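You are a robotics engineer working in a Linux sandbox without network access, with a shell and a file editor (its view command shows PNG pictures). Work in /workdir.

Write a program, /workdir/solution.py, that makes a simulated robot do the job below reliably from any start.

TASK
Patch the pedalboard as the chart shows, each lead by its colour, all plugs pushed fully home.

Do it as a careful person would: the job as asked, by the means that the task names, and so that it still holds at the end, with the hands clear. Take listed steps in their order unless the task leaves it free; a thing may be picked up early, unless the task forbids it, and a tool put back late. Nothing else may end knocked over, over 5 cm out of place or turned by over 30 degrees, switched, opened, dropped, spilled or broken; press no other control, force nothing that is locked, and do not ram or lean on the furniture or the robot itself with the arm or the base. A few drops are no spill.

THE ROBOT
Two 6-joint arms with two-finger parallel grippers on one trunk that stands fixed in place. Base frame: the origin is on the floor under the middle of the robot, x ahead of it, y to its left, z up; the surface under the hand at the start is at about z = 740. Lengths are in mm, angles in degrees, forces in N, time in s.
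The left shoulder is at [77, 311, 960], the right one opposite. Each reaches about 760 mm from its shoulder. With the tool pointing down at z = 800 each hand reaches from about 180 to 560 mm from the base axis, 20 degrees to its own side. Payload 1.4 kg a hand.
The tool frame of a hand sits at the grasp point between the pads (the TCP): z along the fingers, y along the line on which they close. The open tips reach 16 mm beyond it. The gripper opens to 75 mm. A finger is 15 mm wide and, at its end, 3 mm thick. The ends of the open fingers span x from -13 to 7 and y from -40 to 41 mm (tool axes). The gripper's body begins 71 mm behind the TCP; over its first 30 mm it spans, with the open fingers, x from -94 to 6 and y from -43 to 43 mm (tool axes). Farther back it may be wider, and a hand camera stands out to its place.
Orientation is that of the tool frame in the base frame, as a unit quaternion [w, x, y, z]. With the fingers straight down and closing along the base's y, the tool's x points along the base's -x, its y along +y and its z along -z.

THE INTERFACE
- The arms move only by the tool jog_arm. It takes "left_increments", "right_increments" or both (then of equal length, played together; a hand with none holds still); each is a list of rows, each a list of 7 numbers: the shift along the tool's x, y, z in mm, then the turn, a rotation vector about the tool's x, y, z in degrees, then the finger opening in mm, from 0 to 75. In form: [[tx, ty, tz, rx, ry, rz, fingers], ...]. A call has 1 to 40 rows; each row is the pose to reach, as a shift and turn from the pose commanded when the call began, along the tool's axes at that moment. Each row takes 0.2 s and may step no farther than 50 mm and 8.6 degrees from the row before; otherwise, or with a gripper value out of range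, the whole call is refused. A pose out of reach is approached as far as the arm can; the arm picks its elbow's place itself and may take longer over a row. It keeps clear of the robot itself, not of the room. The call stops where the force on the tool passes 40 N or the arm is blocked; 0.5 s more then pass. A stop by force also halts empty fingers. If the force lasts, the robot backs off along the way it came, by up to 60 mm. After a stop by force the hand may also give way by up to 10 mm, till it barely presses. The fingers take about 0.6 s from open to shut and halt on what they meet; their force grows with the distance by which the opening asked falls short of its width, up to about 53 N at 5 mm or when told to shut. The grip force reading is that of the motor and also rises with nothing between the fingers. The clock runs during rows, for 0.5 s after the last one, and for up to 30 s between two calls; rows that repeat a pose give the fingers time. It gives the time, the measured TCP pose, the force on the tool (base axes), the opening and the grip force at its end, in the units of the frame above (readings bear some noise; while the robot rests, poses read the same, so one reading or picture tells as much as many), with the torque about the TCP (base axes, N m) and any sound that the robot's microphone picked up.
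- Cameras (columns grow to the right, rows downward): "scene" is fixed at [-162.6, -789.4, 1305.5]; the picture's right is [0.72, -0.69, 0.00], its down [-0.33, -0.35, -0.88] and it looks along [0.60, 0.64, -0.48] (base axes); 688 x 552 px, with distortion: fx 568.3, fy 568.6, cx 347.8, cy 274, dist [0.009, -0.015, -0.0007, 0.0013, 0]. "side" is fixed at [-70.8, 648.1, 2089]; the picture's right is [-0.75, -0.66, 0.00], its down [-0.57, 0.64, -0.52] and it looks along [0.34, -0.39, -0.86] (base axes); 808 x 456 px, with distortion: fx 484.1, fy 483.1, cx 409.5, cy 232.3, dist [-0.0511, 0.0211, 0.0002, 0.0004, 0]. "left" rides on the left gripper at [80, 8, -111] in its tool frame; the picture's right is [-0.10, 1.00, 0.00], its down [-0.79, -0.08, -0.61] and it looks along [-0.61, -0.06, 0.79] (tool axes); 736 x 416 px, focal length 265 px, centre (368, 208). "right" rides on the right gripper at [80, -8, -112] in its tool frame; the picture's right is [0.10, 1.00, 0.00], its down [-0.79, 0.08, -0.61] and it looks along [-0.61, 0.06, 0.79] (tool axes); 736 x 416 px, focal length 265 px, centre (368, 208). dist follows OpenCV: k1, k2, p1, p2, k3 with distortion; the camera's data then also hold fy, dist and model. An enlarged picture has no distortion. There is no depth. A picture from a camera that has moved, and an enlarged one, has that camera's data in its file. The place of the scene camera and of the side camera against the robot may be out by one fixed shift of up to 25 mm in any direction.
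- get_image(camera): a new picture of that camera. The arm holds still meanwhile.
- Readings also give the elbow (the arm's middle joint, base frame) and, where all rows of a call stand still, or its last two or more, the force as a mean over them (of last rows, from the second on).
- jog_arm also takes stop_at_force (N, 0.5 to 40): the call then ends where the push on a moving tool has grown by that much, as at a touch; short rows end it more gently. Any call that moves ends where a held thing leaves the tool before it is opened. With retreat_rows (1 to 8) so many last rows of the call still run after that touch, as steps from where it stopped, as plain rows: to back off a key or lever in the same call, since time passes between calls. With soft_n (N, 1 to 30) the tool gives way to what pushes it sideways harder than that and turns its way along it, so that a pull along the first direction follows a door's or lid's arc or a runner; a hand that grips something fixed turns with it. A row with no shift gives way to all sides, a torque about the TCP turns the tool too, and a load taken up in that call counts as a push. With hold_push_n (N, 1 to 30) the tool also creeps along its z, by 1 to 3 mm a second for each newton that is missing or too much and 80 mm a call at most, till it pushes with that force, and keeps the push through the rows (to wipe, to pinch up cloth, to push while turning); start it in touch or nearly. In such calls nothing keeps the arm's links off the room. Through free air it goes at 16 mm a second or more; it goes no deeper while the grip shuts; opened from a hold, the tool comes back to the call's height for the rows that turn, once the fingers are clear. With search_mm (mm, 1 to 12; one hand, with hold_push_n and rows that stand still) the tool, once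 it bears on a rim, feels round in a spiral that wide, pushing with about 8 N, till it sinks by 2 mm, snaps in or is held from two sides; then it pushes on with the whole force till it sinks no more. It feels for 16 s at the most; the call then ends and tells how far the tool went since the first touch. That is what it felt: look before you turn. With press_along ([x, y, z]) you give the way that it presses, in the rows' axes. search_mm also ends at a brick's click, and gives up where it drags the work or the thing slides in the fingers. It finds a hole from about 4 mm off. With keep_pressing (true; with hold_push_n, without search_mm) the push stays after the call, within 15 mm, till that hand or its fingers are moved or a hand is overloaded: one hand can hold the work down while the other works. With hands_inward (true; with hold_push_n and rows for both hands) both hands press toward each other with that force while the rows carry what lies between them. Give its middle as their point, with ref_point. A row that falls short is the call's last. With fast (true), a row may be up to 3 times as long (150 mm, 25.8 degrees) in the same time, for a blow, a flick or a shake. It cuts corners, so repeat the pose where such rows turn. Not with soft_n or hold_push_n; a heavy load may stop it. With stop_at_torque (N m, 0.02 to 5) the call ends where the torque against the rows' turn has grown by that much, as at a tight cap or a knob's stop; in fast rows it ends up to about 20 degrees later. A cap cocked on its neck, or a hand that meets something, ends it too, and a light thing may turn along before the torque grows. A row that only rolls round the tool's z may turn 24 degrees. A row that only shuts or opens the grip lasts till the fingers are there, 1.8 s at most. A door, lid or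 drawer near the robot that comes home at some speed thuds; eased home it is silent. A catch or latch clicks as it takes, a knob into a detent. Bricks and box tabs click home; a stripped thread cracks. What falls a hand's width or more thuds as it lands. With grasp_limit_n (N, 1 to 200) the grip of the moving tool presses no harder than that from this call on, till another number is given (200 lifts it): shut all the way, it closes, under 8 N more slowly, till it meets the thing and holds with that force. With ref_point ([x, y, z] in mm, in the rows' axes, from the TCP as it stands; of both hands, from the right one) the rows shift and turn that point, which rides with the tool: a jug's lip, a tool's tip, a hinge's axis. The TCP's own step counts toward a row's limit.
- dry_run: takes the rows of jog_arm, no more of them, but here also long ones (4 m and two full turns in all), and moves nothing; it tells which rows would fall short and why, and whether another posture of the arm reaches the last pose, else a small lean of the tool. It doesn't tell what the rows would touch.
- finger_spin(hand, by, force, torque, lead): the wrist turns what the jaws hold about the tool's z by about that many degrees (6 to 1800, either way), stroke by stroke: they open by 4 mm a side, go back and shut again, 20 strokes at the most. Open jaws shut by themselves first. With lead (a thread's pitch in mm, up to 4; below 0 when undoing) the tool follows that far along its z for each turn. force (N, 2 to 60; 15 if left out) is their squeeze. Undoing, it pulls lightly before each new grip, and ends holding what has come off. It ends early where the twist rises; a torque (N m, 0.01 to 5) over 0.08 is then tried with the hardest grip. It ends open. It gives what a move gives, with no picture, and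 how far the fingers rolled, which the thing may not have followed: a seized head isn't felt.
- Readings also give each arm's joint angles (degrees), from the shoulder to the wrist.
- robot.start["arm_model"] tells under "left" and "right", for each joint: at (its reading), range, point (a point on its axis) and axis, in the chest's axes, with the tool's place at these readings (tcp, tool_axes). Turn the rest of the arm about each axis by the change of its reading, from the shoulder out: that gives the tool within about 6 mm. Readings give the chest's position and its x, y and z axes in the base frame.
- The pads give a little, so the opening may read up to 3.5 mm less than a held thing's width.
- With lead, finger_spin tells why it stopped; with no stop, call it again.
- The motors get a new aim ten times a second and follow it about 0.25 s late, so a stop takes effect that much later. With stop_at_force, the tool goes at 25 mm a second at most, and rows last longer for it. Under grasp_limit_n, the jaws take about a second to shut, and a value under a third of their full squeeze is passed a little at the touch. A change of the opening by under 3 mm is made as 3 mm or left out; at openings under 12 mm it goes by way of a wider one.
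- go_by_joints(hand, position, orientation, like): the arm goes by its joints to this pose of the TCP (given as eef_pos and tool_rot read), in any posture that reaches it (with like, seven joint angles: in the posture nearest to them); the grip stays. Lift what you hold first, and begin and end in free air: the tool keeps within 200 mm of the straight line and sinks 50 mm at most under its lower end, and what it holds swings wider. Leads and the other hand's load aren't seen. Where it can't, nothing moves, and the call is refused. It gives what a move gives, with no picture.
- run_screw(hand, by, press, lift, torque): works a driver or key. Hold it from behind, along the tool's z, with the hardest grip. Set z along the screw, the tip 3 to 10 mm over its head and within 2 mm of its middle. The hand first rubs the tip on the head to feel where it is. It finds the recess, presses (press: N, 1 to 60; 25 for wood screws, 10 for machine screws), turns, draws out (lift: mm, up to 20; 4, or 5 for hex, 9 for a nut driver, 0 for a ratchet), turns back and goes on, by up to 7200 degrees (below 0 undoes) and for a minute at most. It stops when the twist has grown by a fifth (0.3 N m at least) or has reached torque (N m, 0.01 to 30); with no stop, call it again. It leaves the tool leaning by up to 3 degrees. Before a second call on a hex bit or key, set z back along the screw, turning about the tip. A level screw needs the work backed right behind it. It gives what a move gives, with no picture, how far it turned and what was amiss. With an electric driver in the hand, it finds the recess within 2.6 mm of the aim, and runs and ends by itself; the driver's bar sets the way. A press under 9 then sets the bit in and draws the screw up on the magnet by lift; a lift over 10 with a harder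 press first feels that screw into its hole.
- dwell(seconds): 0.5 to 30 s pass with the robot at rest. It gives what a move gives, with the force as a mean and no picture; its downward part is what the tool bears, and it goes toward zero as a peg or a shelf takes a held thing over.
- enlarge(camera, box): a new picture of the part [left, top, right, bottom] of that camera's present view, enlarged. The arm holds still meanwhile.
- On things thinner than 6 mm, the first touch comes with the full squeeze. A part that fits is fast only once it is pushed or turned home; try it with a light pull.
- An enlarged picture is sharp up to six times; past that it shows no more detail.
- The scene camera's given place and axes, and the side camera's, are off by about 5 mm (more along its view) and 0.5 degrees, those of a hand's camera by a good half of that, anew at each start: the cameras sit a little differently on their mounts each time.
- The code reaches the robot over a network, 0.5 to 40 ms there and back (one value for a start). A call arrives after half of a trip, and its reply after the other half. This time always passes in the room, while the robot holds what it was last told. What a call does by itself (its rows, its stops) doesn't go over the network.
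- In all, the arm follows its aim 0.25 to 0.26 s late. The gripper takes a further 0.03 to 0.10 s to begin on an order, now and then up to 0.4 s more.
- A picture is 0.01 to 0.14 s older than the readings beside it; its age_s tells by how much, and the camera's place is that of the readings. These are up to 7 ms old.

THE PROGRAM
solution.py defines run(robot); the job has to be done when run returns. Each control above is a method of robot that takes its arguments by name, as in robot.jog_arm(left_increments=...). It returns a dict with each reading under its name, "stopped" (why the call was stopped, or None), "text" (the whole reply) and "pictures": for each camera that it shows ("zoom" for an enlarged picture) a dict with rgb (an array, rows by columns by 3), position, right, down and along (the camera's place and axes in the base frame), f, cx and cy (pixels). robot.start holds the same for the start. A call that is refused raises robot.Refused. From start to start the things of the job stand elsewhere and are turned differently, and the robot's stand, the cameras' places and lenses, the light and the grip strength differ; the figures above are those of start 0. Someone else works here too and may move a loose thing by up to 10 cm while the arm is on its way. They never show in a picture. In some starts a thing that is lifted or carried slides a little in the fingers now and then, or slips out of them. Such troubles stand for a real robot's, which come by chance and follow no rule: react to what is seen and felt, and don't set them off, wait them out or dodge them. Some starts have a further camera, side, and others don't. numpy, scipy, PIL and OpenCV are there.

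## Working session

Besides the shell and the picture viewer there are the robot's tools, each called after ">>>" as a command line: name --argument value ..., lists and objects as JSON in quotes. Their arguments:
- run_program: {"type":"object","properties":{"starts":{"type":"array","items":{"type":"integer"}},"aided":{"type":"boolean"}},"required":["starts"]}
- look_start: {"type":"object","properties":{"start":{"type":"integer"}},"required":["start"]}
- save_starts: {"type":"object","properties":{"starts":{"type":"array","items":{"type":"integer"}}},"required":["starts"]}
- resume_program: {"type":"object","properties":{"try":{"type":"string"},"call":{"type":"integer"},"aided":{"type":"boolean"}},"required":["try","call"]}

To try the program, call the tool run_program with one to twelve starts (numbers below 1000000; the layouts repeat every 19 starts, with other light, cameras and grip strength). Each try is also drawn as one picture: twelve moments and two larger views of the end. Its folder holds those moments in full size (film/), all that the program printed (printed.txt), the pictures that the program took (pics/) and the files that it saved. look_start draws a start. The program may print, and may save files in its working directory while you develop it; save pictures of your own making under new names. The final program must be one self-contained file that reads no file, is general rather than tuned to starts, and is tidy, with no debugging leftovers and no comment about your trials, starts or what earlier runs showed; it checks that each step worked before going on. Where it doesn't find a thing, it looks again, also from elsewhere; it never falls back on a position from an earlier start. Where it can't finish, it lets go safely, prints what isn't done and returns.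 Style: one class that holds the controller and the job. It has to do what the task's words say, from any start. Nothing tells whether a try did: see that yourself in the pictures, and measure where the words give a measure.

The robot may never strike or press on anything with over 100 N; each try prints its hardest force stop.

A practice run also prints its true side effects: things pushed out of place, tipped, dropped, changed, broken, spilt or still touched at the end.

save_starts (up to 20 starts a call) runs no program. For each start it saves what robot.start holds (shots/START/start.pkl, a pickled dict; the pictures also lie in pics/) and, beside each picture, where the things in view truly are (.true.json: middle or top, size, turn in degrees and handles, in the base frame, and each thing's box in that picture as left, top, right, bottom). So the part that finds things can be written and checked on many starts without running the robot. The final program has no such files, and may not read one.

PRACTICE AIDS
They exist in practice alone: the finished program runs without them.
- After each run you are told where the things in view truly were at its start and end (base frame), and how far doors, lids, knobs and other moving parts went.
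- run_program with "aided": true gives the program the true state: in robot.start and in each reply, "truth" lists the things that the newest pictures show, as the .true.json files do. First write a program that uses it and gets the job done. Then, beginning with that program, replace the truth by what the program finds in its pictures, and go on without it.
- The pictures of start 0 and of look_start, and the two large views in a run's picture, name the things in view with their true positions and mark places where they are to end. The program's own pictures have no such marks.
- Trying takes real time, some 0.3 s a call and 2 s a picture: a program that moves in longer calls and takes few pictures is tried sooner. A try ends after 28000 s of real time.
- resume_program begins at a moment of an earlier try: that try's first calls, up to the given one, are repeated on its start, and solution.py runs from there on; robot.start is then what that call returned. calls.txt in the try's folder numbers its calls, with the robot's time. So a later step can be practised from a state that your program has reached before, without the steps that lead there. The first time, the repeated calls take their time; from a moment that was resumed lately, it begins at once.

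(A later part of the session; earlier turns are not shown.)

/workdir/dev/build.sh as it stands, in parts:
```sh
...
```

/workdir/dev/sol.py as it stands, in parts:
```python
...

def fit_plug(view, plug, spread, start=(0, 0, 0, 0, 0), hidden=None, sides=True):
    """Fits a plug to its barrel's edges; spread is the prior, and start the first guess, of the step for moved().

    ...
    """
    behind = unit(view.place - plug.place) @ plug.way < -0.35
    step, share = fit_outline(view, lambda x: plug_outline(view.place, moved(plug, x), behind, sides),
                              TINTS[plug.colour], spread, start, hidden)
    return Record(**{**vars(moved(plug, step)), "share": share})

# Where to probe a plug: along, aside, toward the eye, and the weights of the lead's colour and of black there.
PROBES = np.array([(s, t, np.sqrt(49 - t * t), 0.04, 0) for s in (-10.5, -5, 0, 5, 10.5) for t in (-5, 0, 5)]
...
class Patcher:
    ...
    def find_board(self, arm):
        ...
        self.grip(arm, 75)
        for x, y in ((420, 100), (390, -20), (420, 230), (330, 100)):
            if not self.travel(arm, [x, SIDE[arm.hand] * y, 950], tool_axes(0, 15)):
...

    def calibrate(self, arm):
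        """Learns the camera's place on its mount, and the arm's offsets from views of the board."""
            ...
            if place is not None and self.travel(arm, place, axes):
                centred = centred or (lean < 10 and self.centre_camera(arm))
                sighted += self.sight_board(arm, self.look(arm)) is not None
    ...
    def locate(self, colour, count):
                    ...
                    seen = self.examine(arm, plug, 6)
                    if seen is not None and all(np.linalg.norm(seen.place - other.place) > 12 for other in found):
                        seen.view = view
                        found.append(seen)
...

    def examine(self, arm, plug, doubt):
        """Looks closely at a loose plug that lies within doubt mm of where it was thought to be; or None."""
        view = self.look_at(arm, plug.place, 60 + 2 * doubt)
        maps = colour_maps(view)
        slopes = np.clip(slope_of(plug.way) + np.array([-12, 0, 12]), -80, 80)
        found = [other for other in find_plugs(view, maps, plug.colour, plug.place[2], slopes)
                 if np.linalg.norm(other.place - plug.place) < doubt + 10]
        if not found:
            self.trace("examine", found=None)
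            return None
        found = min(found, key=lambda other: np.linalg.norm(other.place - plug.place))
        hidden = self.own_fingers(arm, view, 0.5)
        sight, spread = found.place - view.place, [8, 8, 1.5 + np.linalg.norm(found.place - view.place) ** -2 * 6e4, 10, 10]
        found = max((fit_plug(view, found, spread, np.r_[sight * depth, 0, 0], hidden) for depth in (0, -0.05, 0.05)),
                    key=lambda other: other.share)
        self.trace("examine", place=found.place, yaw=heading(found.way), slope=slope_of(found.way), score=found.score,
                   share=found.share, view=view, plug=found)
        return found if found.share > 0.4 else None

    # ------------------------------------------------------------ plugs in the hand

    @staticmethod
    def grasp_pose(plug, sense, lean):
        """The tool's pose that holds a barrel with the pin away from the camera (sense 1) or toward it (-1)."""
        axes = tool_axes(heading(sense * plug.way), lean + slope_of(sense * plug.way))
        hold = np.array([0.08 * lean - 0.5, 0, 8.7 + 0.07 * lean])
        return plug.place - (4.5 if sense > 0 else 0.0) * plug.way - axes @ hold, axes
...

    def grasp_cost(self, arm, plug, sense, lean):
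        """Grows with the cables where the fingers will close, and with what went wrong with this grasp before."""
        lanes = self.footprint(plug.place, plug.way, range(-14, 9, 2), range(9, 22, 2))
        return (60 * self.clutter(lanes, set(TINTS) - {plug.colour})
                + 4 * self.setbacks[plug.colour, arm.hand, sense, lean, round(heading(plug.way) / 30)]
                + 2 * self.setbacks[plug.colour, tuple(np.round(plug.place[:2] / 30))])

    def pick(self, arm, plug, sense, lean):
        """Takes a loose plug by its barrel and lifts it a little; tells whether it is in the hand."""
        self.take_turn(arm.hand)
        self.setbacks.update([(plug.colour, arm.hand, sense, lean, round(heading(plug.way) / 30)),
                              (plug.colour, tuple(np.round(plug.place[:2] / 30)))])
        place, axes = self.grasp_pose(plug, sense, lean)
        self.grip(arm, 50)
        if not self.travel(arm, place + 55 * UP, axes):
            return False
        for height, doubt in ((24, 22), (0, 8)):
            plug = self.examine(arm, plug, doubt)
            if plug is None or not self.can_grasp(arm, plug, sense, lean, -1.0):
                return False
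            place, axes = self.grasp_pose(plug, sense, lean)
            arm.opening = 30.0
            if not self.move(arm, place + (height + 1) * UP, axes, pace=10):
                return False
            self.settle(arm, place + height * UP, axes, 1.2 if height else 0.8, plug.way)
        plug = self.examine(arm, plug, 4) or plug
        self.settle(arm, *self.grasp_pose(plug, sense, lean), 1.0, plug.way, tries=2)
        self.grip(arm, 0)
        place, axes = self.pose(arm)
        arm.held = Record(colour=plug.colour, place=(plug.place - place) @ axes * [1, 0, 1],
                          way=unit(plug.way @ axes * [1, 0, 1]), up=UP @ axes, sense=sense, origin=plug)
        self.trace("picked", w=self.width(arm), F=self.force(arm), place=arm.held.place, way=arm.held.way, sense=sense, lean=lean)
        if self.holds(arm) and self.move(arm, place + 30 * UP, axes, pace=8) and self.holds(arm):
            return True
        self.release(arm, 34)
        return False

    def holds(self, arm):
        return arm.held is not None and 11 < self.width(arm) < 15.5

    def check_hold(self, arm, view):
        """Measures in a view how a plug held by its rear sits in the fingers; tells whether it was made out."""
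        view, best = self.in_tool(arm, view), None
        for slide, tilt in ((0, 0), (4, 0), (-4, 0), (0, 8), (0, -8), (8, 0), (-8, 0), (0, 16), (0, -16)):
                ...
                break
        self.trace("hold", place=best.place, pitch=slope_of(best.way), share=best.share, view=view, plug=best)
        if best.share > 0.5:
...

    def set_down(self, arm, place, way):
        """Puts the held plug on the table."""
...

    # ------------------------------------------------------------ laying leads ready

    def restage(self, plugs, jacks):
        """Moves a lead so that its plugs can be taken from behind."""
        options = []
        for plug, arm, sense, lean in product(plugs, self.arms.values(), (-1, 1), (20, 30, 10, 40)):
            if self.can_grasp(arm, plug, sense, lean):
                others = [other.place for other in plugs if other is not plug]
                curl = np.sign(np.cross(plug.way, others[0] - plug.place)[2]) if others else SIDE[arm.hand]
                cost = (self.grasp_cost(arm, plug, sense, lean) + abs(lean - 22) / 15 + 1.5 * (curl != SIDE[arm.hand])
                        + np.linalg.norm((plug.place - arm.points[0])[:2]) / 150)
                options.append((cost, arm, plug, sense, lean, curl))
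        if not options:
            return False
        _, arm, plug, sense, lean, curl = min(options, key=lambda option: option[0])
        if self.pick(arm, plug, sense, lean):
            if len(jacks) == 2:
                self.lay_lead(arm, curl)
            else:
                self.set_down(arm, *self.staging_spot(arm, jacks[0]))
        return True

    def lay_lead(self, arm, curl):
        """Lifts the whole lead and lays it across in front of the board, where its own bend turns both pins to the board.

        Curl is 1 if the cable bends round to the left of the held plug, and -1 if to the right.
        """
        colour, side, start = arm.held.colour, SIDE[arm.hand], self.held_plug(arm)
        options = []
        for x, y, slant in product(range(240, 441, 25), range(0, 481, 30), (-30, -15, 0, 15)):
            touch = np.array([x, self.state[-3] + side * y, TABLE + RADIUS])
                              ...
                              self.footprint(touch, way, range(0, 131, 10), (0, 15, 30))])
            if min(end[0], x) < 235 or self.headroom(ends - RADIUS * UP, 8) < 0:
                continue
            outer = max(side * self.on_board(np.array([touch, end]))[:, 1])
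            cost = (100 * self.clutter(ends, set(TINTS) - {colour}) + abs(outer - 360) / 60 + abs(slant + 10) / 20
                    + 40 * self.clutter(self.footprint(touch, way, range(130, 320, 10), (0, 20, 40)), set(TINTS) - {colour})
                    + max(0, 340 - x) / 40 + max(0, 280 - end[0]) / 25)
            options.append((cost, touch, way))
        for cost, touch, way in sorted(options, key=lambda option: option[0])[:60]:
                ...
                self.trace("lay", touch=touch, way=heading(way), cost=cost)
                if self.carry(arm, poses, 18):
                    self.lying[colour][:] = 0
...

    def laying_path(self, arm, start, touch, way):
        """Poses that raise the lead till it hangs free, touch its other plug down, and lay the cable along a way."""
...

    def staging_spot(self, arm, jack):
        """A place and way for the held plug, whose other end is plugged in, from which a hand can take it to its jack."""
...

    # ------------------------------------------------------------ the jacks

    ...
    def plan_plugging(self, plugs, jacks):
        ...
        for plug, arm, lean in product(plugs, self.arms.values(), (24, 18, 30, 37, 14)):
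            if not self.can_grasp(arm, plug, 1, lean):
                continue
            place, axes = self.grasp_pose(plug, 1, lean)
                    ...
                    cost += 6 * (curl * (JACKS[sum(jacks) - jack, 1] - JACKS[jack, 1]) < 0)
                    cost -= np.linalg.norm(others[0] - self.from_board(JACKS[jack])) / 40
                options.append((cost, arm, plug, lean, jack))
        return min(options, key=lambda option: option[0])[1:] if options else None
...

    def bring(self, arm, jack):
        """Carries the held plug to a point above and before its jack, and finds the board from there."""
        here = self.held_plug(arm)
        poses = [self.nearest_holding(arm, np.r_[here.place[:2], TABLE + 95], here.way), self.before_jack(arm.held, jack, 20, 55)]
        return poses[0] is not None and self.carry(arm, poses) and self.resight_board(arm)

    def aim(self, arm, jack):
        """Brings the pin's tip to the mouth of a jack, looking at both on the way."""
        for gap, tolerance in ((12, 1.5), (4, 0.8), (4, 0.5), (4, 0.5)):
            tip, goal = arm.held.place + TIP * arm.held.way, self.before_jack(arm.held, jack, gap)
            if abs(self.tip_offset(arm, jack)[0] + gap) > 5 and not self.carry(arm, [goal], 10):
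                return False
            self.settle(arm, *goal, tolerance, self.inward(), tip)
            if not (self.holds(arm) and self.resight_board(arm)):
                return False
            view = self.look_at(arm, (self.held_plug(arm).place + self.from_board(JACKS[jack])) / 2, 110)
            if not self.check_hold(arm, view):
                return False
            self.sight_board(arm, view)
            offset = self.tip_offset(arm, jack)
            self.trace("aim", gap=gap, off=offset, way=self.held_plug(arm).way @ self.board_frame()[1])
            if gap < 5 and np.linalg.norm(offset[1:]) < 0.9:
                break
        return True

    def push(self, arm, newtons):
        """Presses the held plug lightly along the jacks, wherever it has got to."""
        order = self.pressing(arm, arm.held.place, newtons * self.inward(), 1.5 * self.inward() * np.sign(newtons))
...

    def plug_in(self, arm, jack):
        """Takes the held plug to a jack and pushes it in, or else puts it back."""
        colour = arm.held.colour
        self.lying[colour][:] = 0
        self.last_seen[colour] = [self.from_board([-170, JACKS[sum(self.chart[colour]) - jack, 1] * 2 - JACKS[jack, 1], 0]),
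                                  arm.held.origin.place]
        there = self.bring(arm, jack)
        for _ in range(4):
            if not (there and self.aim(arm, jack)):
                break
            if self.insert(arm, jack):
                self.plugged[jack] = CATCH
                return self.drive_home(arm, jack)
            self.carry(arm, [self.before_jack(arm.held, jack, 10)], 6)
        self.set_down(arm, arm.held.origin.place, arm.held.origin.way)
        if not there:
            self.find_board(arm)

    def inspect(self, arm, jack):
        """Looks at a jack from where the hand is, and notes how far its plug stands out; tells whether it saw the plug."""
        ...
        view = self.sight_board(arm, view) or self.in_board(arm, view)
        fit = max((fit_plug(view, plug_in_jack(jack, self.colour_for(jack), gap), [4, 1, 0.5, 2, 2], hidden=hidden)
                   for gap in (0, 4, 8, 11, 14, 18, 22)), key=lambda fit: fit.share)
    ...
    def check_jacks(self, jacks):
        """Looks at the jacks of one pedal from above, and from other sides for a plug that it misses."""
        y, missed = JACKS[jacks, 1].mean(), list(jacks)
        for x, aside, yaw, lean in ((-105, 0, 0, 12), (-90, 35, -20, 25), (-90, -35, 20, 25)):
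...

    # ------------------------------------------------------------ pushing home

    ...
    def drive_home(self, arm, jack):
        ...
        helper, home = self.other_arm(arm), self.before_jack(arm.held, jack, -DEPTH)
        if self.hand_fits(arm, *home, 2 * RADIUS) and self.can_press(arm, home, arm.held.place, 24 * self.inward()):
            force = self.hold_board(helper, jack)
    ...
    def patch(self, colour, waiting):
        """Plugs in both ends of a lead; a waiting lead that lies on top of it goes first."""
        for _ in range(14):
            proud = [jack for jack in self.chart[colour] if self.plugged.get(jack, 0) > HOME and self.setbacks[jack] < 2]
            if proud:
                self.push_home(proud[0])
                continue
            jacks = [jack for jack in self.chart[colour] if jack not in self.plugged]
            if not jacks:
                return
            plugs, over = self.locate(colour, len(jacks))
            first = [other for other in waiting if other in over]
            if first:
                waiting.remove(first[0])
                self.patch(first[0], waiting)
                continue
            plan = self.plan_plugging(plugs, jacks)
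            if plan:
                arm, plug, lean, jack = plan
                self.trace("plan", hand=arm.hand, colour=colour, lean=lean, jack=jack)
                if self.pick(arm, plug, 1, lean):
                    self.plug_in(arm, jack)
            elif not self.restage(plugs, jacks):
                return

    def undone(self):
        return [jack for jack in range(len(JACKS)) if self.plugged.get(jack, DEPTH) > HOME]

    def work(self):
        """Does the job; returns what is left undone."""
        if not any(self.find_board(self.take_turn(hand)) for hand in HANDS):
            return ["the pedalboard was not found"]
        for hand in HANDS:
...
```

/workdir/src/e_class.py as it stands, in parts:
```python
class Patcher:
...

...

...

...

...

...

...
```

```bash
cd /workdir; cat > tmp/d3.py <<'E'
import sys; sys.path.insert(0,'dev')
from tools import *
ims=[]
for s,call in ((0,754),(0,820),(7,61),(15,680),(16,531),(15,530)):
    tr,pic=load_run(f'028_start{s}')
    t=[t for t in tr if t['tag']=='examine' and t['call']==call][0]
    v=with_rgb(t['view'],pic[call]); f=find_plugs(v,colour_maps(v),t['plug'].colour,747,np.array([-12,0,12])); f=min(f,key=lambda o:np.linalg.norm(o.place-t['plug'].place))
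    sight=f.place-v.place
    fits=[fit_plug(v,moved(f,np.r_[sight*d,0,0]),[8,8,4,10,10]) for d in (0,-0.05,-0.1,0.05,-0.15,-0.21)]
    print(s,call,round(v.f/np.linalg.norm(sight),1),round(np.linalg.norm(sight)),[(round(g.share,2),round(g.place[2])) for g in fits])
    g=max(fits,key=lambda g:g.share); im=canvas(v); draw_plug(im,v,g); c=project(v,g.place).astype(int); x0=np.clip(c[0]-200,0,336); ims.append(im[:,x0:x0+400])
cv2.imwrite('tmp/v.jpg',np.vstack([np.hstack(ims[:3]),np.hstack(ims[3:])]))
E
python3 tmp/d3.py
```

```text
0 754 4.3 323 [(np.float64(0.31), 748), (np.float64(0.34), 762), (np.float64(0.2), 773), (np.float64(0.2), 733), (np.float64(0.24), 787), (np.float64(0.23), 801)]
0 820 4.6 293 [(np.float64(0.37), 747), (np.float64(0.33), 762), (0.0, 773), (np.float64(0.35), 734), (np.float64(0.25), 786), (0.0, 802)]
7 61 5.1 310 [(np.float64(0.43), 747), (np.float64(0.32), 760), (np.float64(0.32), 773), (np.float64(0.37), 734), (0.0, 785), (np.float64(0.23), 802)]
15 680 4.4 361 [(np.float64(0.53), 751), (np.float64(0.52), 760), (np.float64(0.35), 773), (np.float64(0.32), 734), (np.float64(0.23), 787), (0.0, 802)]
16 531 4.9 322 [(np.float64(0.37), 749), (np.float64(0.45), 760), (np.float64(0.35), 774), (np.float64(0.37), 735), (np.float64(0.22), 788), (np.float64(0.23), 804)]
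15 530 5.1 310 [(np.float64(0.24), 748), (np.float64(0.19), 761), (np.float64(0.2), 774), (np.float64(0.27), 735), (0.0, 787), (0.0, 802)]
```

View /workdir/tmp/v.jpg

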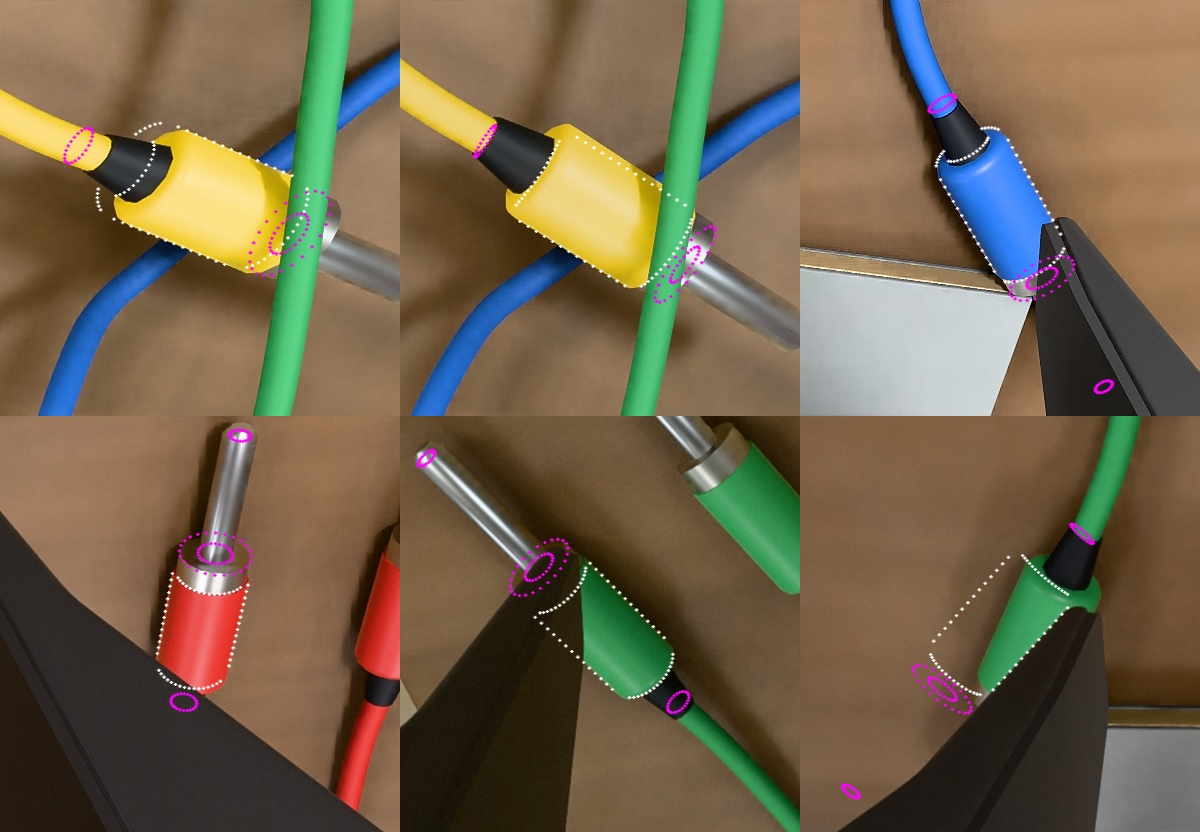

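```bash
cd /workdir; cat > dev/ed.py <<'E'
def sub(f,a,b,c=None):
    f='/workdir/src/'+f
    s=open(f).read()
    if c is None:
        assert s.count(a)==1,(a,s.count(a)); s=s.replace(a,b)
    else:
        assert s.count(a)==1,(a,s.count(a))
        i=s.index(a); j=s.index(b,i); s=s[:i]+c+s[j:]
    open(f,'w').write(s)
E
python3 - <<'E'
import sys; sys.path.insert(0,'dev')
from ed import sub
E_,F='e_class.py','f_job.py'
sub(E_,'    def resight_board','    def doubt_board','''    def spot_board(self, arm, view):
        """Finds the board in a view as if it had never been seen; tells whether it did."""
        guess, score = guess_board(view, self.own_fingers(arm, view))
        self.trace("guess", guess=guess, score=score)
        before = self.state.copy()
        self.state[[-4, -3, -1]] = guess
        self.doubt_board(20)
        if score > 0.3 and self.sight_board(arm, view):
            return True
        self.state = before
        return False

    def resight_board(self, arm):
        """Finds the board in a new picture, even if it has slid; tells whether it did."""
        view = self.look(arm)
        for shift in (0.5, 5, 15):
            self.doubt_board(shift)
            if self.sight_board(arm, view):
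                return True
        return self.spot_board(arm, view)

''')
sub(E_,'    def follow','    @staticmethod\n    def learn_friction','''    def follow(self, arm, path, pace=25.0, learn=True):
        """Moves through joint readings, and eases off if something holds the arm back; tells whether it got there.

        Each order leads by the joint's friction, which is learnt on the way.
        """
        start, orders = arm.q.copy(), []
        lead, last = np.clip((arm.order - arm.q) / arm.friction, -1, 1), arm.q
        for q in path:
            lead = np.where(np.abs(q - last) > 0.06, np.sign(q - last), 0.7 * lead)
            orders.append(q + lead * arm.friction)
            before, last = last, q
        if not self.sweep((arm, orders), pace=pace):
            return False
        band = arm.friction + 2 * np.sqrt(arm.doubt[:, 0, 0])
        strain = arm.order - arm.q - np.clip(arm.order - arm.q, -band, band)
        if np.linalg.norm(forward(arm, arm.q, True)[2][:3] @ strain) > 12:
            self.trace("held back", strain=strain, place=self.pose(arm)[0])
            arm.doubt[:, 0, 0] += (0.25 * strain) ** 2
            self.sweep((arm, [arm.order - strain]))
            return False
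        if learn:
            self.learn_friction(arm, np.where(np.abs(last - before) > 0.06, lead, 0), arm.q - start, last - arm.q)
        return True

''')
sub(E_,'def settle(self, arm, place, axes, tolerance, loose, point=np.zeros(3), tries=4):','def settle(self, arm, place, axes, tolerance, loose, point=np.zeros(3), tries=4, learn=True):')
sub(E_,'jac.T @ miss)], pace=12):','jac.T @ miss)], 12, learn):')

sub(F,'''        for x, y in ((420, 100), (390, -20), (420, 230), (330, 100)):''','    def calibrate','''        return any(self.travel(arm, [x, SIDE[arm.hand] * y, 950], tool_axes(0, 15)) and self.spot_board(arm, self.look(arm))
                   for x, y in ((420, 100), (390, -20), (420, 230), (330, 100)))

''')
sub(F,'centred = centred or (lean < 10 and self.centre_camera(arm))','centred = centred or self.centre_camera(arm)')
sub(F,'''    @staticmethod
    def footprint''','''    def crowding(self, points, colour):
        """How much these points on the table are in the way of the other leads, lying loose or looped between their jacks."""
        x, y, _ = self.on_board(points).T
        loops = [JACKS[list(jacks), 1] for jacks in self.chart.values() if all(jack in self.plugged for jack in jacks)]
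        return (self.clutter(points, set(TINTS) - {colour})
                + 0.1 * sum(((x > -245) & (y > ends.min() - 25) & (y < ends.max() + 25)).mean() for ends in loops))

    def in_the_open(self, place, way):
        """Whether a plug lying there is clear of the board and of the robot's stand."""
        ground = self.footprint(place - RADIUS * UP, way, range(-30, 51, 8), (0, 8, 16))
        return place[0] > 240 and self.headroom(ground, 2) >= 0

    @staticmethod
    def footprint''')
sub(F,'''                    if seen is not None and all(np.linalg.norm(seen.place - other.place) > 12 for other in found):
''','''                    if seen is None:
                        if np.linalg.norm(plug.place - np.array(visited), axis=1).min() > 40:
                            spots.insert(0, plug.place)
                    elif all(np.linalg.norm(seen.place - other.place) > 12 for other in found):
''')
sub(F,'    def examine','    # ------------------------------------------------------------ plugs in the hand','''    def examine(self, arm, plug, doubt):
        """Looks closely at a loose plug that lies within doubt mm of where it was thought to be; or None.

        The result also tells whether another lead lies across its barrel (covered) or its pin (pinned).
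        """
        view = self.look_at(arm, plug.place, 60 + 2 * doubt)
        maps = colour_maps(view)
        slopes = np.clip(slope_of(plug.way) + np.array([-12, 0, 12]), -80, 80)
        found = [other for other in find_plugs(view, maps, plug.colour, plug.place[2], slopes)
                 if np.linalg.norm(other.place - plug.place) < doubt + 10]
        if not found:
            self.trace("examine", found=None)
            return None
        found = min(found, key=lambda other: np.linalg.norm(other.place - plug.place))
        hidden, sight = self.own_fingers(arm, view, 0.5), found.place - view.place
        spread = [8, 8, 1.5 + 6e4 / (sight @ sight), 10, 10]
        best = best_fit((fit_plug(view, moved(found, np.r_[sight * rise / sight[2], 0, 0]), spread, hidden=hidden)
                         for rise in (0, 6, -6, 12, 19, 27, 36)), 0.75)
        axis = project(view, best.place + np.arange(REAR, TIP)[:, None] * best.way)
        others = sum(sample(maps[colour], axis[None])[0] for colour in TINTS if colour != plug.colour) > 0.6
        best.covered, best.pinned = others[:24].sum() > 2, others.sum() > 2
        self.trace("examine", place=best.place, yaw=heading(best.way), slope=slope_of(best.way), score=best.score,
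                   share=best.share, view=view, plug=best, crossed=others.sum())
        return best if best.share > 0.4 else None

''')
sub('c_plug.py','# Where to probe','''def best_fit(fits, enough):
    """The first of these fits whose share is enough, or else the best; a later one has to be clearly better."""
    best = None
    for fit in fits:
        best = fit if best is None or fit.share > best.share + 0.05 else best
        if best.share > enough:
            break
    return best


# Where to probe''')
sub('c_plug.py','def fit_plug(view, plug, spread, start=(0, 0, 0, 0, 0), hidden=None, sides=True):','    behind = unit','''def fit_plug(view, plug, spread, hidden=None, sides=True):
    """Fits a plug to its barrel's edges; spread is the prior of the step for moved(), and share tells how well."""
''')
sub('c_plug.py','spread, start, hidden)','spread, np.zeros(5), hidden)')
sub(F,'hold = np.array([0.08 * lean - 0.5, 0, 8.7 + 0.07 * lean])','hold = np.array([0.08 * lean - 0.5, 0, 9.4 + 0.07 * lean])')
sub(F,'    def grasp_cost','    def holds(self','''    def grasp_cost(self, arm, plug, sense, lean):
        """Grows with the cables where the fingers will close, and with what went wrong with this grasp before."""
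        lanes = self.footprint(plug.place, plug.way, range(-14, 9, 2), range(9, 22, 2))
        return (60 * self.clutter(lanes, set(TINTS) - {plug.colour}) + 2 * self.tried_near(plug.colour, plug.place)
                + 4 * self.setbacks[plug.colour, arm.hand, sense, lean, round(heading(plug.way) / 30)])

    def tried_near(self, colour, place):
        """How often that lead has been reached for at this place."""
        return sum(np.linalg.norm(place - other) < 22 for other in self.reached_for[colour])

    def pick(self, arm, plug, sense, lean):
        """Takes a loose plug by its barrel and lifts it a little; tells whether it is in the hand."""
        self.take_turn(arm.hand)
        self.setbacks[plug.colour, arm.hand, sense, lean, round(heading(plug.way) / 30)] += 1
        self.reached_for[plug.colour].append(plug.place)
        place, axes = self.grasp_pose(plug, sense, lean)
        self.grip(arm, 50)
        if not self.travel(arm, place + 55 * UP, axes):
            return False
        pinned = plug.pinned
        for height, doubt in ((24, 26), (3, 8)):
            plug = self.examine(arm, plug, doubt)
            if plug is None or not self.can_grasp(arm, plug, sense, lean, -1.0):
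                return False
            place, axes = self.grasp_pose(plug, sense, lean)
            arm.opening, pinned = 30.0, pinned or plug.pinned
            if not self.move(arm, place + (height + 1) * UP, axes, pace=10):
                return False
            self.settle(arm, place + height * UP, axes, 1.2, plug.way, tries=3)
        again = self.examine(arm, plug, 4)
        plug = again if again and again.share > 0.6 else plug
        self.settle(arm, *self.grasp_pose(plug, sense, lean), 0.9, plug.way, tries=2, learn=False)
        place, axes = self.pose(arm)
        self.grip(arm, 0)
        arm.held = Record(colour=plug.colour, place=(plug.place - place) @ axes * [1, 0, 1],
                          way=unit(plug.way @ axes * [1, 0, 1]), up=UP @ axes, sense=sense, origin=plug)
        self.trace("picked", w=self.width(arm), F=self.force(arm), place=arm.held.place, way=arm.held.way, sense=sense, lean=lean, pinned=pinned)
        if pinned and self.holds(arm) and self.hand_fits(arm, place + 8 * UP - 50 * plug.way, axes, 14):
            self.carry(arm, [(place + 8 * UP - 50 * plug.way, axes)], 8)
        if self.holds(arm) and self.carry(arm, [(self.pose(arm)[0] + 30 * UP, axes)], 8):
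            return True
        self.release(arm, 34)
        return False

''')
sub(F,'        view, best = self.in_tool(arm, view), None','        self.trace("hold"','''        view = self.in_tool(arm, view)
        starts = sorted(product((0, 5, -5, 10, -10, 15), (0, 9, -9, 18, -18)), key=lambda start: abs(start[0]) + 0.7 * abs(start[1]))
        best = best_fit((fit_plug(view, moved(arm.held, np.r_[slide * arm.held.way, 0, tilt]), [2, 0.7, 2, 1, 8], sides=False)
                         for slide, tilt in starts), 0.72)
''')
sub(F,'    def set_down','    # ------------------------------------------------------------ laying leads ready','''    def raise_plug(self, arm):
        """Lifts the held plug to a height at which it clears the board."""
        here = self.held_plug(arm)
        pose = self.nearest_holding(arm, np.r_[here.place[:2], TABLE + 100], here.way)
        return pose is not None and self.carry(arm, [pose])

    def set_down(self, arm):
        """Puts the held plug where a hand can take it to its jack, or else wherever it can."""
        colour, origin = arm.held.colour, arm.held.origin
        self.last_seen[colour] = [self.held_plug(arm).place, origin.place]
        if self.holds(arm):
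            self.raise_plug(arm)
            for place, way in islice(chain(self.staging_spots(arm), [(origin.place, origin.way)]), 6):
                poses = [self.pose_holding(arm.held, place + rise * UP, way) for rise in (70, 1)]
                if not self.holds(arm) or self.carry(arm, poses):
                    break
            self.last_seen[colour].insert(0, self.held_plug(arm).place)
        self.release(arm, 40)

''')
sub('a_geom.py','from itertools import product','from itertools import chain, islice, product')
sub(F,'    def restage','    def lay_lead','''    def restage(self, plugs, jacks):
        """Moves a lead so that its plugs can be taken from behind; tells whether there was a way to try."""
        options = []
        for plug, arm, sense, lean in product(plugs, self.arms.values(), (-1, 1), (20, 30, 10, 40)):
            if plug.free and self.can_grasp(arm, plug, sense, lean):
                others = [other.place for other in plugs if other is not plug]
                curl = np.sign(np.cross(plug.way, others[0] - plug.place)[2]) if others else SIDE[arm.hand]
                cost = (self.grasp_cost(arm, plug, sense, lean) + abs(lean - 22) / 15 + 1.5 * (curl != SIDE[arm.hand])
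                        + np.linalg.norm((plug.place - arm.points[0])[:2]) / 150)
                options.append((cost, arm, plug, sense, lean, curl))
        if not options:
            return False
        _, arm, plug, sense, lean, curl = min(options, key=lambda option: option[0])
        if self.pick(arm, plug, sense, lean) and not (len(jacks) == 2 and self.lay_lead(arm, curl)):
            self.set_down(arm)
        return True

''')
sub(F,'''        Curl is 1 if the cable bends round to the left of the held plug, and -1 if to the right.
''','''        Curl is 1 if the cable bends round to the left of the held plug, and -1 if to the right. Tells whether it was laid.
''')
sub(F,'            cost = (100 * self.clutter(ends','            options.append((cost, touch, way))','''            cost = (100 * self.crowding(ends, colour) + abs(outer - 360) / 60 + abs(slant + 10) / 20
                    + 40 * self.crowding(self.footprint(touch, way, range(130, 320, 10), (0, 20, 40)), colour)
                    + max(0, 340 - x) / 40 + max(0, 280 - end[0]) / 25)
''')
sub(F,'range(0, 481, 30), (-30','range(0, 571, 30), (-30')
sub(F,'if min(end[0], x) < 235 or self.headroom','if min(end[0], x) < 235 or max(abs(touch[1]), abs(end[1])) > 620 or self.headroom')
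sub(F,'                if self.carry(arm, poses, 18):','    def laying_path','''                if not self.carry(arm, poses, 18):
                    break
                self.lying[colour][:] = 0
                self.last_seen[colour] = [touch + 210 * way, touch + 60 * way, touch + 340 * way]
                self.release(arm, 40)
                return True
        return False

''')
sub(F,'    def staging_spot(','    # ------------------------------------------------------------ the jacks','''    def open_jacks(self, colour):
        return [jack for jack in self.chart[colour] if jack not in self.plugged]

    def anchor(self, colour):
        """Where a lead's cable leaves its plug in a jack, or would do so midway between its jacks; in the board's frame."""
        jacks = [jack for jack in self.chart[colour] if jack in self.plugged] or list(self.chart[colour])
        return JACKS[jacks].mean(0) + [BOOT - COLLAR, 0, 0]

    def resting_spots(self, colour):
        """Places and ways, the best first, in which the loose plug of a lead can wait in the open."""
        anchor, options = self.anchor(colour), []
        for x, y, side, yaw in product(range(-130, 91, 20), range(90, 241, 30), (-1, 1), range(10, 161, 20)):
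            place, way = self.from_board([anchor[0] + x, anchor[1] + side * y, RADIUS]), toward(self.state[-1] + side * yaw)
            if np.hypot(x, y) < 255 and self.in_the_open(place, way):
                cost = (80 * self.crowding(self.footprint(place, way, range(-30, 51, 8), (0, 8, 16)), colour) + max(0, x + 20) / 40
                        + abs(yaw - 0.25 * y) / 15 + abs(y - 170) / 60 + max(0, 275 - place[0]) / 15 + 2 * self.tried_near(colour, place))
                options.append((cost, place, way))
        return [option[1:] for option in sorted(options, key=lambda option: option[0])]

    def staging_spots(self, arm):
        """The resting spots that the held plug can be put in; first those from which it can be plugged in, even if it springs round."""
        colour, spots = arm.held.colour, []
        for place, way in self.resting_spots(colour):
            pose = self.pose_holding(arm.held, place, way)
            if len(spots) < 50 and self.hand_fits(arm, *pose, 40) and self.joints_for(arm, *pose, 2) is not None:
                spots.append((place, way))
        for springs, (place, way) in product(((0, -18, 18), (0, -8, 8), (0,), ()), spots):
            if all(self.plan_plugging([Record(colour=colour, place=place, way=turn(spring * UP) @ way, free=True)], self.open_jacks(colour))
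                   for spring in springs):
                self.trace("stage", place=place, way=heading(way), springs=springs)
                yield place, way

    def cable_grasps(self, colour):
        """Looks for where a hand can take a lead by its cable, near a loose plug if one shows.

        Returns the arm, the place, the tool's axes and how far the plug is from there; or None.
        """
        spot = self.last_seen.get(colour, [self.from_board(self.anchor(colour) - [70, 0, 0])])[0]
        ends = [plug.place for plug in self.loose_plugs(*self.survey(spot), colour)]
        cable = GROUND[cv2.erode(self.lying[colour], np.ones((2, 2), np.uint8)) > 0.6]
        anchor, options = self.from_board(self.anchor(colour)), []
        for place in cable[::max(1, len(cable) // 60)]:
            near = cable[np.linalg.norm(cable - place, axis=1) < 13]
            place, (sizes, ways) = near.mean(0), np.linalg.svd(near - near.mean(0), full_matrices=False)[1:]
            loose = min((np.linalg.norm(place - end) for end in ends), default=max(40, 290 - np.linalg.norm(place - anchor)))
            if len(near) < 8 or sizes[1] > 0.45 * sizes[0] or loose < 34 or np.linalg.norm(place - anchor) < 50:
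                continue
            cost = (60 * self.clutter(self.footprint(place, ways[0], range(-10, 11, 2), range(9, 20, 2)), TINTS)
                    + loose / 25 + 3 * self.tried_near(colour, place))
            for arm, sense, lean in product(self.arms.values(), (-1, 1), (12, 30)):
                axes = tool_axes(heading(sense * ways[0]), lean)
                options.append((cost + lean / 20 + abs(wrap(yaw_of(axes) - self.bearing(arm, place))) / 60
                                + np.linalg.norm((place - arm.points[0])[:2]) / 200, arm, place, axes, loose))
        for _, arm, place, axes, loose in sorted(options, key=lambda option: option[0]):
            tool = place - 2 * UP - axes @ [6, 0, 16]
            if self.hand_fits(arm, tool, axes, 30) and all(self.joints_for(arm, tool + rise * UP, axes, 3) is not None for rise in (0, 60)):
                return arm, place, axes, loose
        return None

    def tug(self, colour):
        """Takes a lead by its cable and lays its loose end in the open; tells whether there was a way to try."""
        grasp = self.cable_grasps(colour)
        if grasp is None:
            return False
        arm, place, axes, loose = grasp
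        self.reached_for[colour].append(place)
        self.trace("tug", hand=arm.hand, place=place, yaw=yaw_of(axes), loose=loose)
        self.grip(self.take_turn(arm.hand), 34)
        tips = 2 * UP + axes @ [6, 0, 16]
        for rise in (60, 20):
            if not self.travel(arm, place - tips + rise * UP, axes):
                return True
            view, across = self.look_at(arm, place, 110), place + np.arange(-30, 31)[:, None] * axes[:, 1]
            cable = across[sample(colour_maps(view)[colour], project(view, across)[None])[0] > 0.6]
            if len(cable):
                nearest = cable[np.linalg.norm(cable - place, axis=1).argmin()]
                place = cable[np.linalg.norm(cable - nearest, axis=1) < 8].mean(0)
        self.follow(arm, self.line(arm, place - tips, axes, 8) or [arm.q], 8, learn=False)
        self.grip(arm, 0)
        self.trace("tugging", w=self.width(arm))
        if 1.5 < self.width(arm) < 15:
            self.drag(arm, colour, place, loose)
        self.release(arm, 40)
        return True

    def drag(self, arm, colour, start, loose):
        """Lifts a cable that is held about loose mm from its plug, and lowers it so that the plug lies in a resting spot."""
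        anchor, (tool, axes) = self.from_board(self.anchor(colour)), self.pose(arm)
        leash = 500 if len(self.open_jacks(colour)) == 2 else max(np.linalg.norm(start - anchor), 295 - 1.3 * loose)
        for spot, _ in self.resting_spots(colour)[::4]:
            out = unit((spot - anchor) * [1, 1, 0])
            lift = min(loose + 70, 0.7 * leash)
            points = [start + lift * UP, spot + 30 * out + (lift - 20) * UP, spot - min(loose, 90) * out + 15 * UP]
            points = [anchor + unit(point - anchor) * min(np.linalg.norm(point - anchor), leash) for point in points]
            yaws = [self.bearing(arm, point) + share * wrap(yaw_of(axes) - self.bearing(arm, start))
                    for point, share in zip(points, (0.9, 0.7, 0.7))]
            poses = [(point + tool - start, turn((yaw - yaw_of(axes)) * UP) @ axes) for point, yaw in zip(points, yaws)]
            if np.linalg.norm(spot - start) > 70 and self.hand_fits(arm, *poses[-1], 40) and self.through(arm, poses):
                self.pass_through(arm, poses, 12)
                self.lying[colour][:] = 0
                self.last_seen[colour] = [spot, start]
                return

''')
sub(F,'''            if not self.can_grasp(arm, plug, 1, lean):
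                continue''','''            if not (plug.free and self.can_grasp(arm, plug, 1, lean)):
                continue''')
sub(F,'''                    cost -= np.linalg.norm(others[0] - self.from_board(JACKS[jack])) / 40
''','''                    boot = self.from_board([JACKS[jack, 0] + BOOT - COLLAR, JACKS[jack, 1], RADIUS])
                    away, way = np.linalg.norm(others[0] - boot), unit(others[0] - boot)
                    left = boot + min(away, 270) * way
                    cost += (40 * self.crowding(self.footprint(left, way, range(-40, 41, 10), (0, 20)), plug.colour)
                             + 3 * (not self.in_the_open(left, way)) - min(away, 330) / 40)
''')
sub(F,'    def bring(','    def push(self','''    def bring(self, arm, jack):
        """Carries the held plug to a point above and before its jack, and sees how the board and the plug stand."""
        return (self.raise_plug(arm) and self.carry(arm, [self.before_jack(arm.held, jack, 25, 55)]) and self.resight_board(arm)
                and self.check_hold(arm, self.look_at(arm, self.held_plug(arm).place, 90)))

    def aim(self, arm, jack):
        """Brings the pin's tip to the mouth of a jack, looking at both on the way."""
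        if self.tip_offset(arm, jack)[2] > 20 and not self.carry(arm, [self.before_jack(arm.held, jack, 20, 45)], 10):
            return False
        for gap, tolerance in ((12, 1.5), (4, 0.8), (4, 0.5), (4, 0.5)):
            tip, goal = arm.held.place + TIP * arm.held.way, self.before_jack(arm.held, jack, gap)
            if np.linalg.norm(self.tip_offset(arm, jack) + [gap, 0, 0]) > 6 and not self.carry(arm, [goal], 10):
                return False
            self.settle(arm, *goal, tolerance, self.inward(), tip)
            if not (self.holds(arm) and self.resight_board(arm)):
                return False
            view = self.look_at(arm, self.held_plug(arm).place + 25 * self.inward(), 110)
            if not self.check_hold(arm, view):
                return False
            self.sight_board(arm, view)
            offset = self.tip_offset(arm, jack)
            self.trace("aim", gap=gap, off=offset, way=self.held_plug(arm).way @ self.board_frame()[1])
            if gap < 5 and np.linalg.norm(offset[1:]) < 0.9:
                break
        return np.linalg.norm(offset[1:]) < 3

''')
sub(F,'    def plug_in(','    def inspect','''    def plug_in(self, arm, jack):
        """Takes the held plug to a jack and pushes it in, or else puts it down again."""
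        colour = arm.held.colour
        self.lying[colour][:] = 0
        self.last_seen[colour] = [self.from_board([-170, JACKS[sum(self.chart[colour]) - jack, 1] * 2 - JACKS[jack, 1], 0]),
                                  arm.held.origin.place]
        there = False
        for _ in range(4):
            there = self.holds(arm) and (there or self.bring(arm, jack)) and self.aim(arm, jack)
            if there and self.insert(arm, jack):
                self.plugged[jack] = CATCH
                return self.drive_home(arm, jack)
            if self.holds(arm) and np.linalg.norm(self.tip_offset(arm, jack)) < 20:
                self.carry(arm, [self.before_jack(arm.held, jack, 12)], 6)
        self.set_down(arm)
        self.find_board(arm)

''')
sub(F,'fit_plug(view, plug_in_jack(jack, self.colour_for(jack), gap), [4, 1, 0.5, 2, 2], hidden=hidden)','fit_plug(view, plug_in_jack(jack, self.colour_for(jack), gap), [4, 1, 0.5, 2, 2], hidden)')
sub(F,'''        y, missed = JACKS[jacks, 1].mean(), list(jacks)''','    # ------------------------------------------------------------ pushing home','''        y, missed, views = JACKS[jacks, 1].mean(), list(jacks), 0
        for x, aside, yaw, lean in ((-105, 0, 0, 12), (-90, 35, -20, 25), (-90, -35, 20, 25)):
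            place = self.from_board([x, y + aside, 118])
            arm = self.take_turn(self.nearer_arm(place).hand)
            self.grip(arm, 75)
            if self.travel(arm, place, tool_axes(self.state[-1] + yaw, lean)) and self.resight_board(arm):
                missed, views = [jack for jack in missed if not self.inspect(arm, jack)], views + 1
            if not set(missed) & set(self.plugged):
                return
        for jack in missed if views else ():
            self.plugged.pop(jack, None)

''')
sub(F,'self.hand_fits(arm, *home, 2 * RADIUS)','self.hand_fits(arm, *home, 20)')
sub(F,'''        for _ in range(14):
            proud''','    def undone','''        for _ in range(14):
            proud = [jack for jack in self.chart[colour] if self.plugged.get(jack, 0) > HOME and self.setbacks[jack] < 2]
            if proud:
                self.push_home(proud[0])
                continue
            jacks = self.open_jacks(colour)
            if not jacks:
                return
            plugs, over = self.locate(colour, len(jacks))
            first = [other for other in waiting if other in over]
            if first:
                waiting.remove(first[0])
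                self.patch(first[0], waiting)
            elif not (self.advance(plugs, jacks, choosy=True) or self.tug(colour) or self.advance(plugs, jacks, choosy=False)):
                return

    def advance(self, plugs, jacks, choosy):
        """Plugs one of these plugs in, or lays it ready for that; tells whether there was a way to try.

        A choosy try leaves alone a plug that is covered or has often been reached for in vain.
        """
        for plug in plugs:
            plug.free = not (choosy and (plug.covered or self.tried_near(plug.colour, plug.place) > 2))
        plan = self.plan_plugging(plugs, jacks)
        if plan is None:
            return self.restage(plugs, jacks)
        arm, plug, lean, jack = plan
        self.trace("plan", hand=arm.hand, colour=plug.colour, lean=lean, jack=jack)
        if self.pick(arm, plug, 1, lean):
            self.plug_in(arm, jack)
        return True

''')
sub(E_,'''        self.last_seen, self.setbacks, self.heard = {}, Counter(), ""''','''        self.last_seen, self.reached_for = {}, {colour: [] for colour in TINTS}
        self.setbacks, self.heard = Counter(), ""''')
E
cat > tmp/one.py <<'E'
def run(robot):
    d=Debug(robot)
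    try:
        any(d.find_board(d.take_turn(h)) for h in HANDS)
        for h in HANDS: d.calibrate(d.take_turn(h))
        d.chart={'red':(0,2),'yellow':(3,6),'green':(4,7),'blue':(1,5)}
        d.patch('blue',[])
    finally: d.save()
E
dev/build.sh tmp/one.py; python3 -m pyflakes dev/sol.py 2>/dev/null | head
```

```text
(no output)
```

>>> run_program --starts '[7,16,15]' --aided true

```text
start 7: the program ran to its end; ended at 567 s after 306 calls; force stops 0; side effects: none; picture: runs/029_start7/film.png
truly, at the start (base frame, mm): red pedal lead middle [643.0, 625.0, 743.0]; red patch plug middle [538.0, 661.0, 747.0], turned -99.0 degrees; red patch plug middle [532.0, 620.0, 747.0], turned -99.0 degrees; yellow pedal lead middle [679.0, -311.0, 743.0]; yellow patch plug middle [574.0, -275.0, 747.0], turned -98.0 degrees; yellow patch plug middle [568.0, -317.0, 747.0], turned -98.0 degrees; green pedal lead middle [553.0, -369.0, 743.0]; green patch plug middle [442.0, -366.0, 747.0], turned -81.0 degrees; green patch plug middle [449.0, -408.0, 747.0], turned -81.0 degrees; blue pedal lead middle [557.0, 576.0, 743.0]; blue patch plug middle [446.0, 592.0, 747.0], turned -81.0 degrees; blue patch plug middle [452.0, 550.0, 747.0], turned -81.0 degrees; pedalboard middle [513.0, 130.0, 789.0], turned -102.0 degrees; patching work board middle [499.0, 133.0, 751.0], turned -102.0 degrees
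truly, at the end (base frame, mm): red pedal lead middle [643.0, 625.0, 743.0]; red patch plug middle [538.0, 661.0, 747.0], turned -99.0 degrees; red patch plug middle [532.0, 620.0, 747.0], turned -99.0 degrees; yellow pedal lead middle [679.0, -311.0, 743.0]; yellow patch plug middle [574.0, -275.0, 747.0], turned -98.0 degrees; yellow patch plug middle [568.0, -317.0, 747.0], turned -98.0 degrees; green pedal lead middle [553.0, -369.0, 743.0]; green patch plug middle [442.0, -366.0, 747.0], turned -81.0 degrees; green patch plug middle [449.0, -408.0, 747.0], turned -81.0 degrees; blue pedal lead middle [382.0, 190.0, 771.0]; blue patch plug middle [486.0, 269.0, 787.0], turned 78.0 degrees; blue patch plug middle [443.0, 74.0, 787.0], turned 77.0 degrees; pedalboard middle [516.0, 130.0, 789.0], turned -102.0 degrees; patching work board middle [501.0, 133.0, 751.0], turned -102.0 degrees; patch chart middle [814.0, 51.0, 873.0], turned -101.0 degrees; guitar pickup leaflet middle [399.0, 452.0, 558.0], turned -90.0 degrees

start 16: the program ran to its end; ended at 382 s after 224 calls; force stops 0; side effects: none; picture: runs/029_start16/film.png
truly, at the start (base frame, mm): red pedal lead middle [526.0, 573.0, 743.0]; red patch plug middle [415.0, 563.0, 747.0], turned -74.0 degrees; red patch plug middle [427.0, 522.0, 747.0], turned -74.0 degrees; yellow pedal lead middle [406.0, -552.0, 749.0]; yellow patch plug middle [323.0, -479.0, 747.0], turned -121.0 degrees; yellow patch plug middle [302.0, -515.0, 747.0], turned -121.0 degrees; green pedal lead middle [539.0, -515.0, 743.0]; green patch plug middle [431.0, -537.0, 747.0], turned -68.0 degrees; green patch plug middle [446.0, -576.0, 747.0], turned -68.0 degrees; blue pedal lead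 middle [519.0, 494.0, 743.0]; blue patch plug middle [411.0, 469.0, 747.0], turned -66.0 degrees; blue patch plug middle [428.0, 430.0, 747.0], turned -66.0 degrees; pedalboard middle [422.0, -27.0, 789.0], turned -83.0 degrees; patching work board middle [408.0, -29.0, 751.0], turned -83.0 degrees
truly, at the end (base frame, mm): red pedal lead middle [526.0, 573.0, 743.0]; red patch plug middle [415.0, 563.0, 747.0], turned -74.0 degrees; red patch plug middle [427.0, 522.0, 747.0], turned -74.0 degrees; yellow pedal lead middle [406.0, -552.0, 749.0]; yellow patch plug middle [323.0, -479.0, 747.0], turned -121.0 degrees; yellow patch plug middle [302.0, -515.0, 747.0], turned -121.0 degrees; green pedal lead middle [539.0, -515.0, 743.0]; green patch plug middle [431.0, -537.0, 747.0], turned -68.0 degrees; green patch plug middle [446.0, -576.0, 747.0], turned -68.0 degrees; blue pedal lead middle [262.0, -18.0, 771.0]; blue patch plug middle [374.0, -103.0, 787.0], turned 96.0 degrees; blue patch plug middle [339.0, 93.0, 787.0], turned 97.0 degrees; pedalboard middle [424.0, -27.0, 789.0], turned -83.0 degrees; patching work board middle [409.0, -29.0, 751.0], turned -83.0 degrees; patch chart middle [777.0, -95.0, 873.0], turned -87.0 degrees

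start 15: the program ran to its end; ended at 297 s after 179 calls; force stops 0; side effects: none; picture: runs/029_start15/film.png
truly, at the start (base frame, mm): red pedal lead middle [629.0, 436.0, 743.0]; red patch plug middle [520.0, 459.0, 747.0], turned -91.0 degrees; red patch plug middle [519.0, 417.0, 747.0], turned -91.0 degrees; yellow pedal lead middle [671.0, -521.0, 743.0]; yellow patch plug middle [560.0, -528.0, 747.0], turned -75.0 degrees; yellow patch plug middle [571.0, -569.0, 747.0], turned -75.0 degrees; green pedal lead middle [469.0, -640.0, 743.0]; green patch plug middle [383.0, -570.0, 747.0], turned -118.0 degrees; green patch plug middle [363.0, -607.0, 747.0], turned -119.0 degrees; blue pedal lead middle [480.0, 301.0, 743.0]; blue patch plug middle [394.0, 371.0, 747.0], turned -119.0 degrees; blue patch plug middle [374.0, 335.0, 747.0], turned -119.0 degrees
truly, at the end (base frame, mm): red pedal lead middle [629.0, 436.0, 743.0]; red patch plug middle [520.0, 459.0, 747.0], turned -91.0 degrees; red patch plug middle [519.0, 417.0, 747.0], turned -91.0 degrees; yellow pedal lead middle [671.0, -521.0, 743.0]; yellow patch plug middle [560.0, -528.0, 747.0], turned -75.0 degrees; yellow patch plug middle [571.0, -569.0, 747.0], turned -75.0 degrees; green pedal lead middle [469.0, -640.0, 743.0]; green patch plug middle [383.0, -570.0, 747.0], turned -118.0 degrees; green patch plug middle [363.0, -607.0, 747.0], turned -119.0 degrees; blue pedal lead middle [357.0, -130.0, 772.0]; blue patch plug middle [438.0, -26.0, 787.0], turned 94.0 degrees; blue patch plug middle [449.0, -225.0, 787.0], turned 92.0 degrees
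truly, parts that move: teal box left front ear turns from 90 (shut) to 0 (open) degrees: -0 at the start, -0 to -0 on the way, -0 at the end; teal box left side turns from 90 (shut) to 0 (open) degrees: 0 at the start, 0 to 0 on the way, 0 at the end
```

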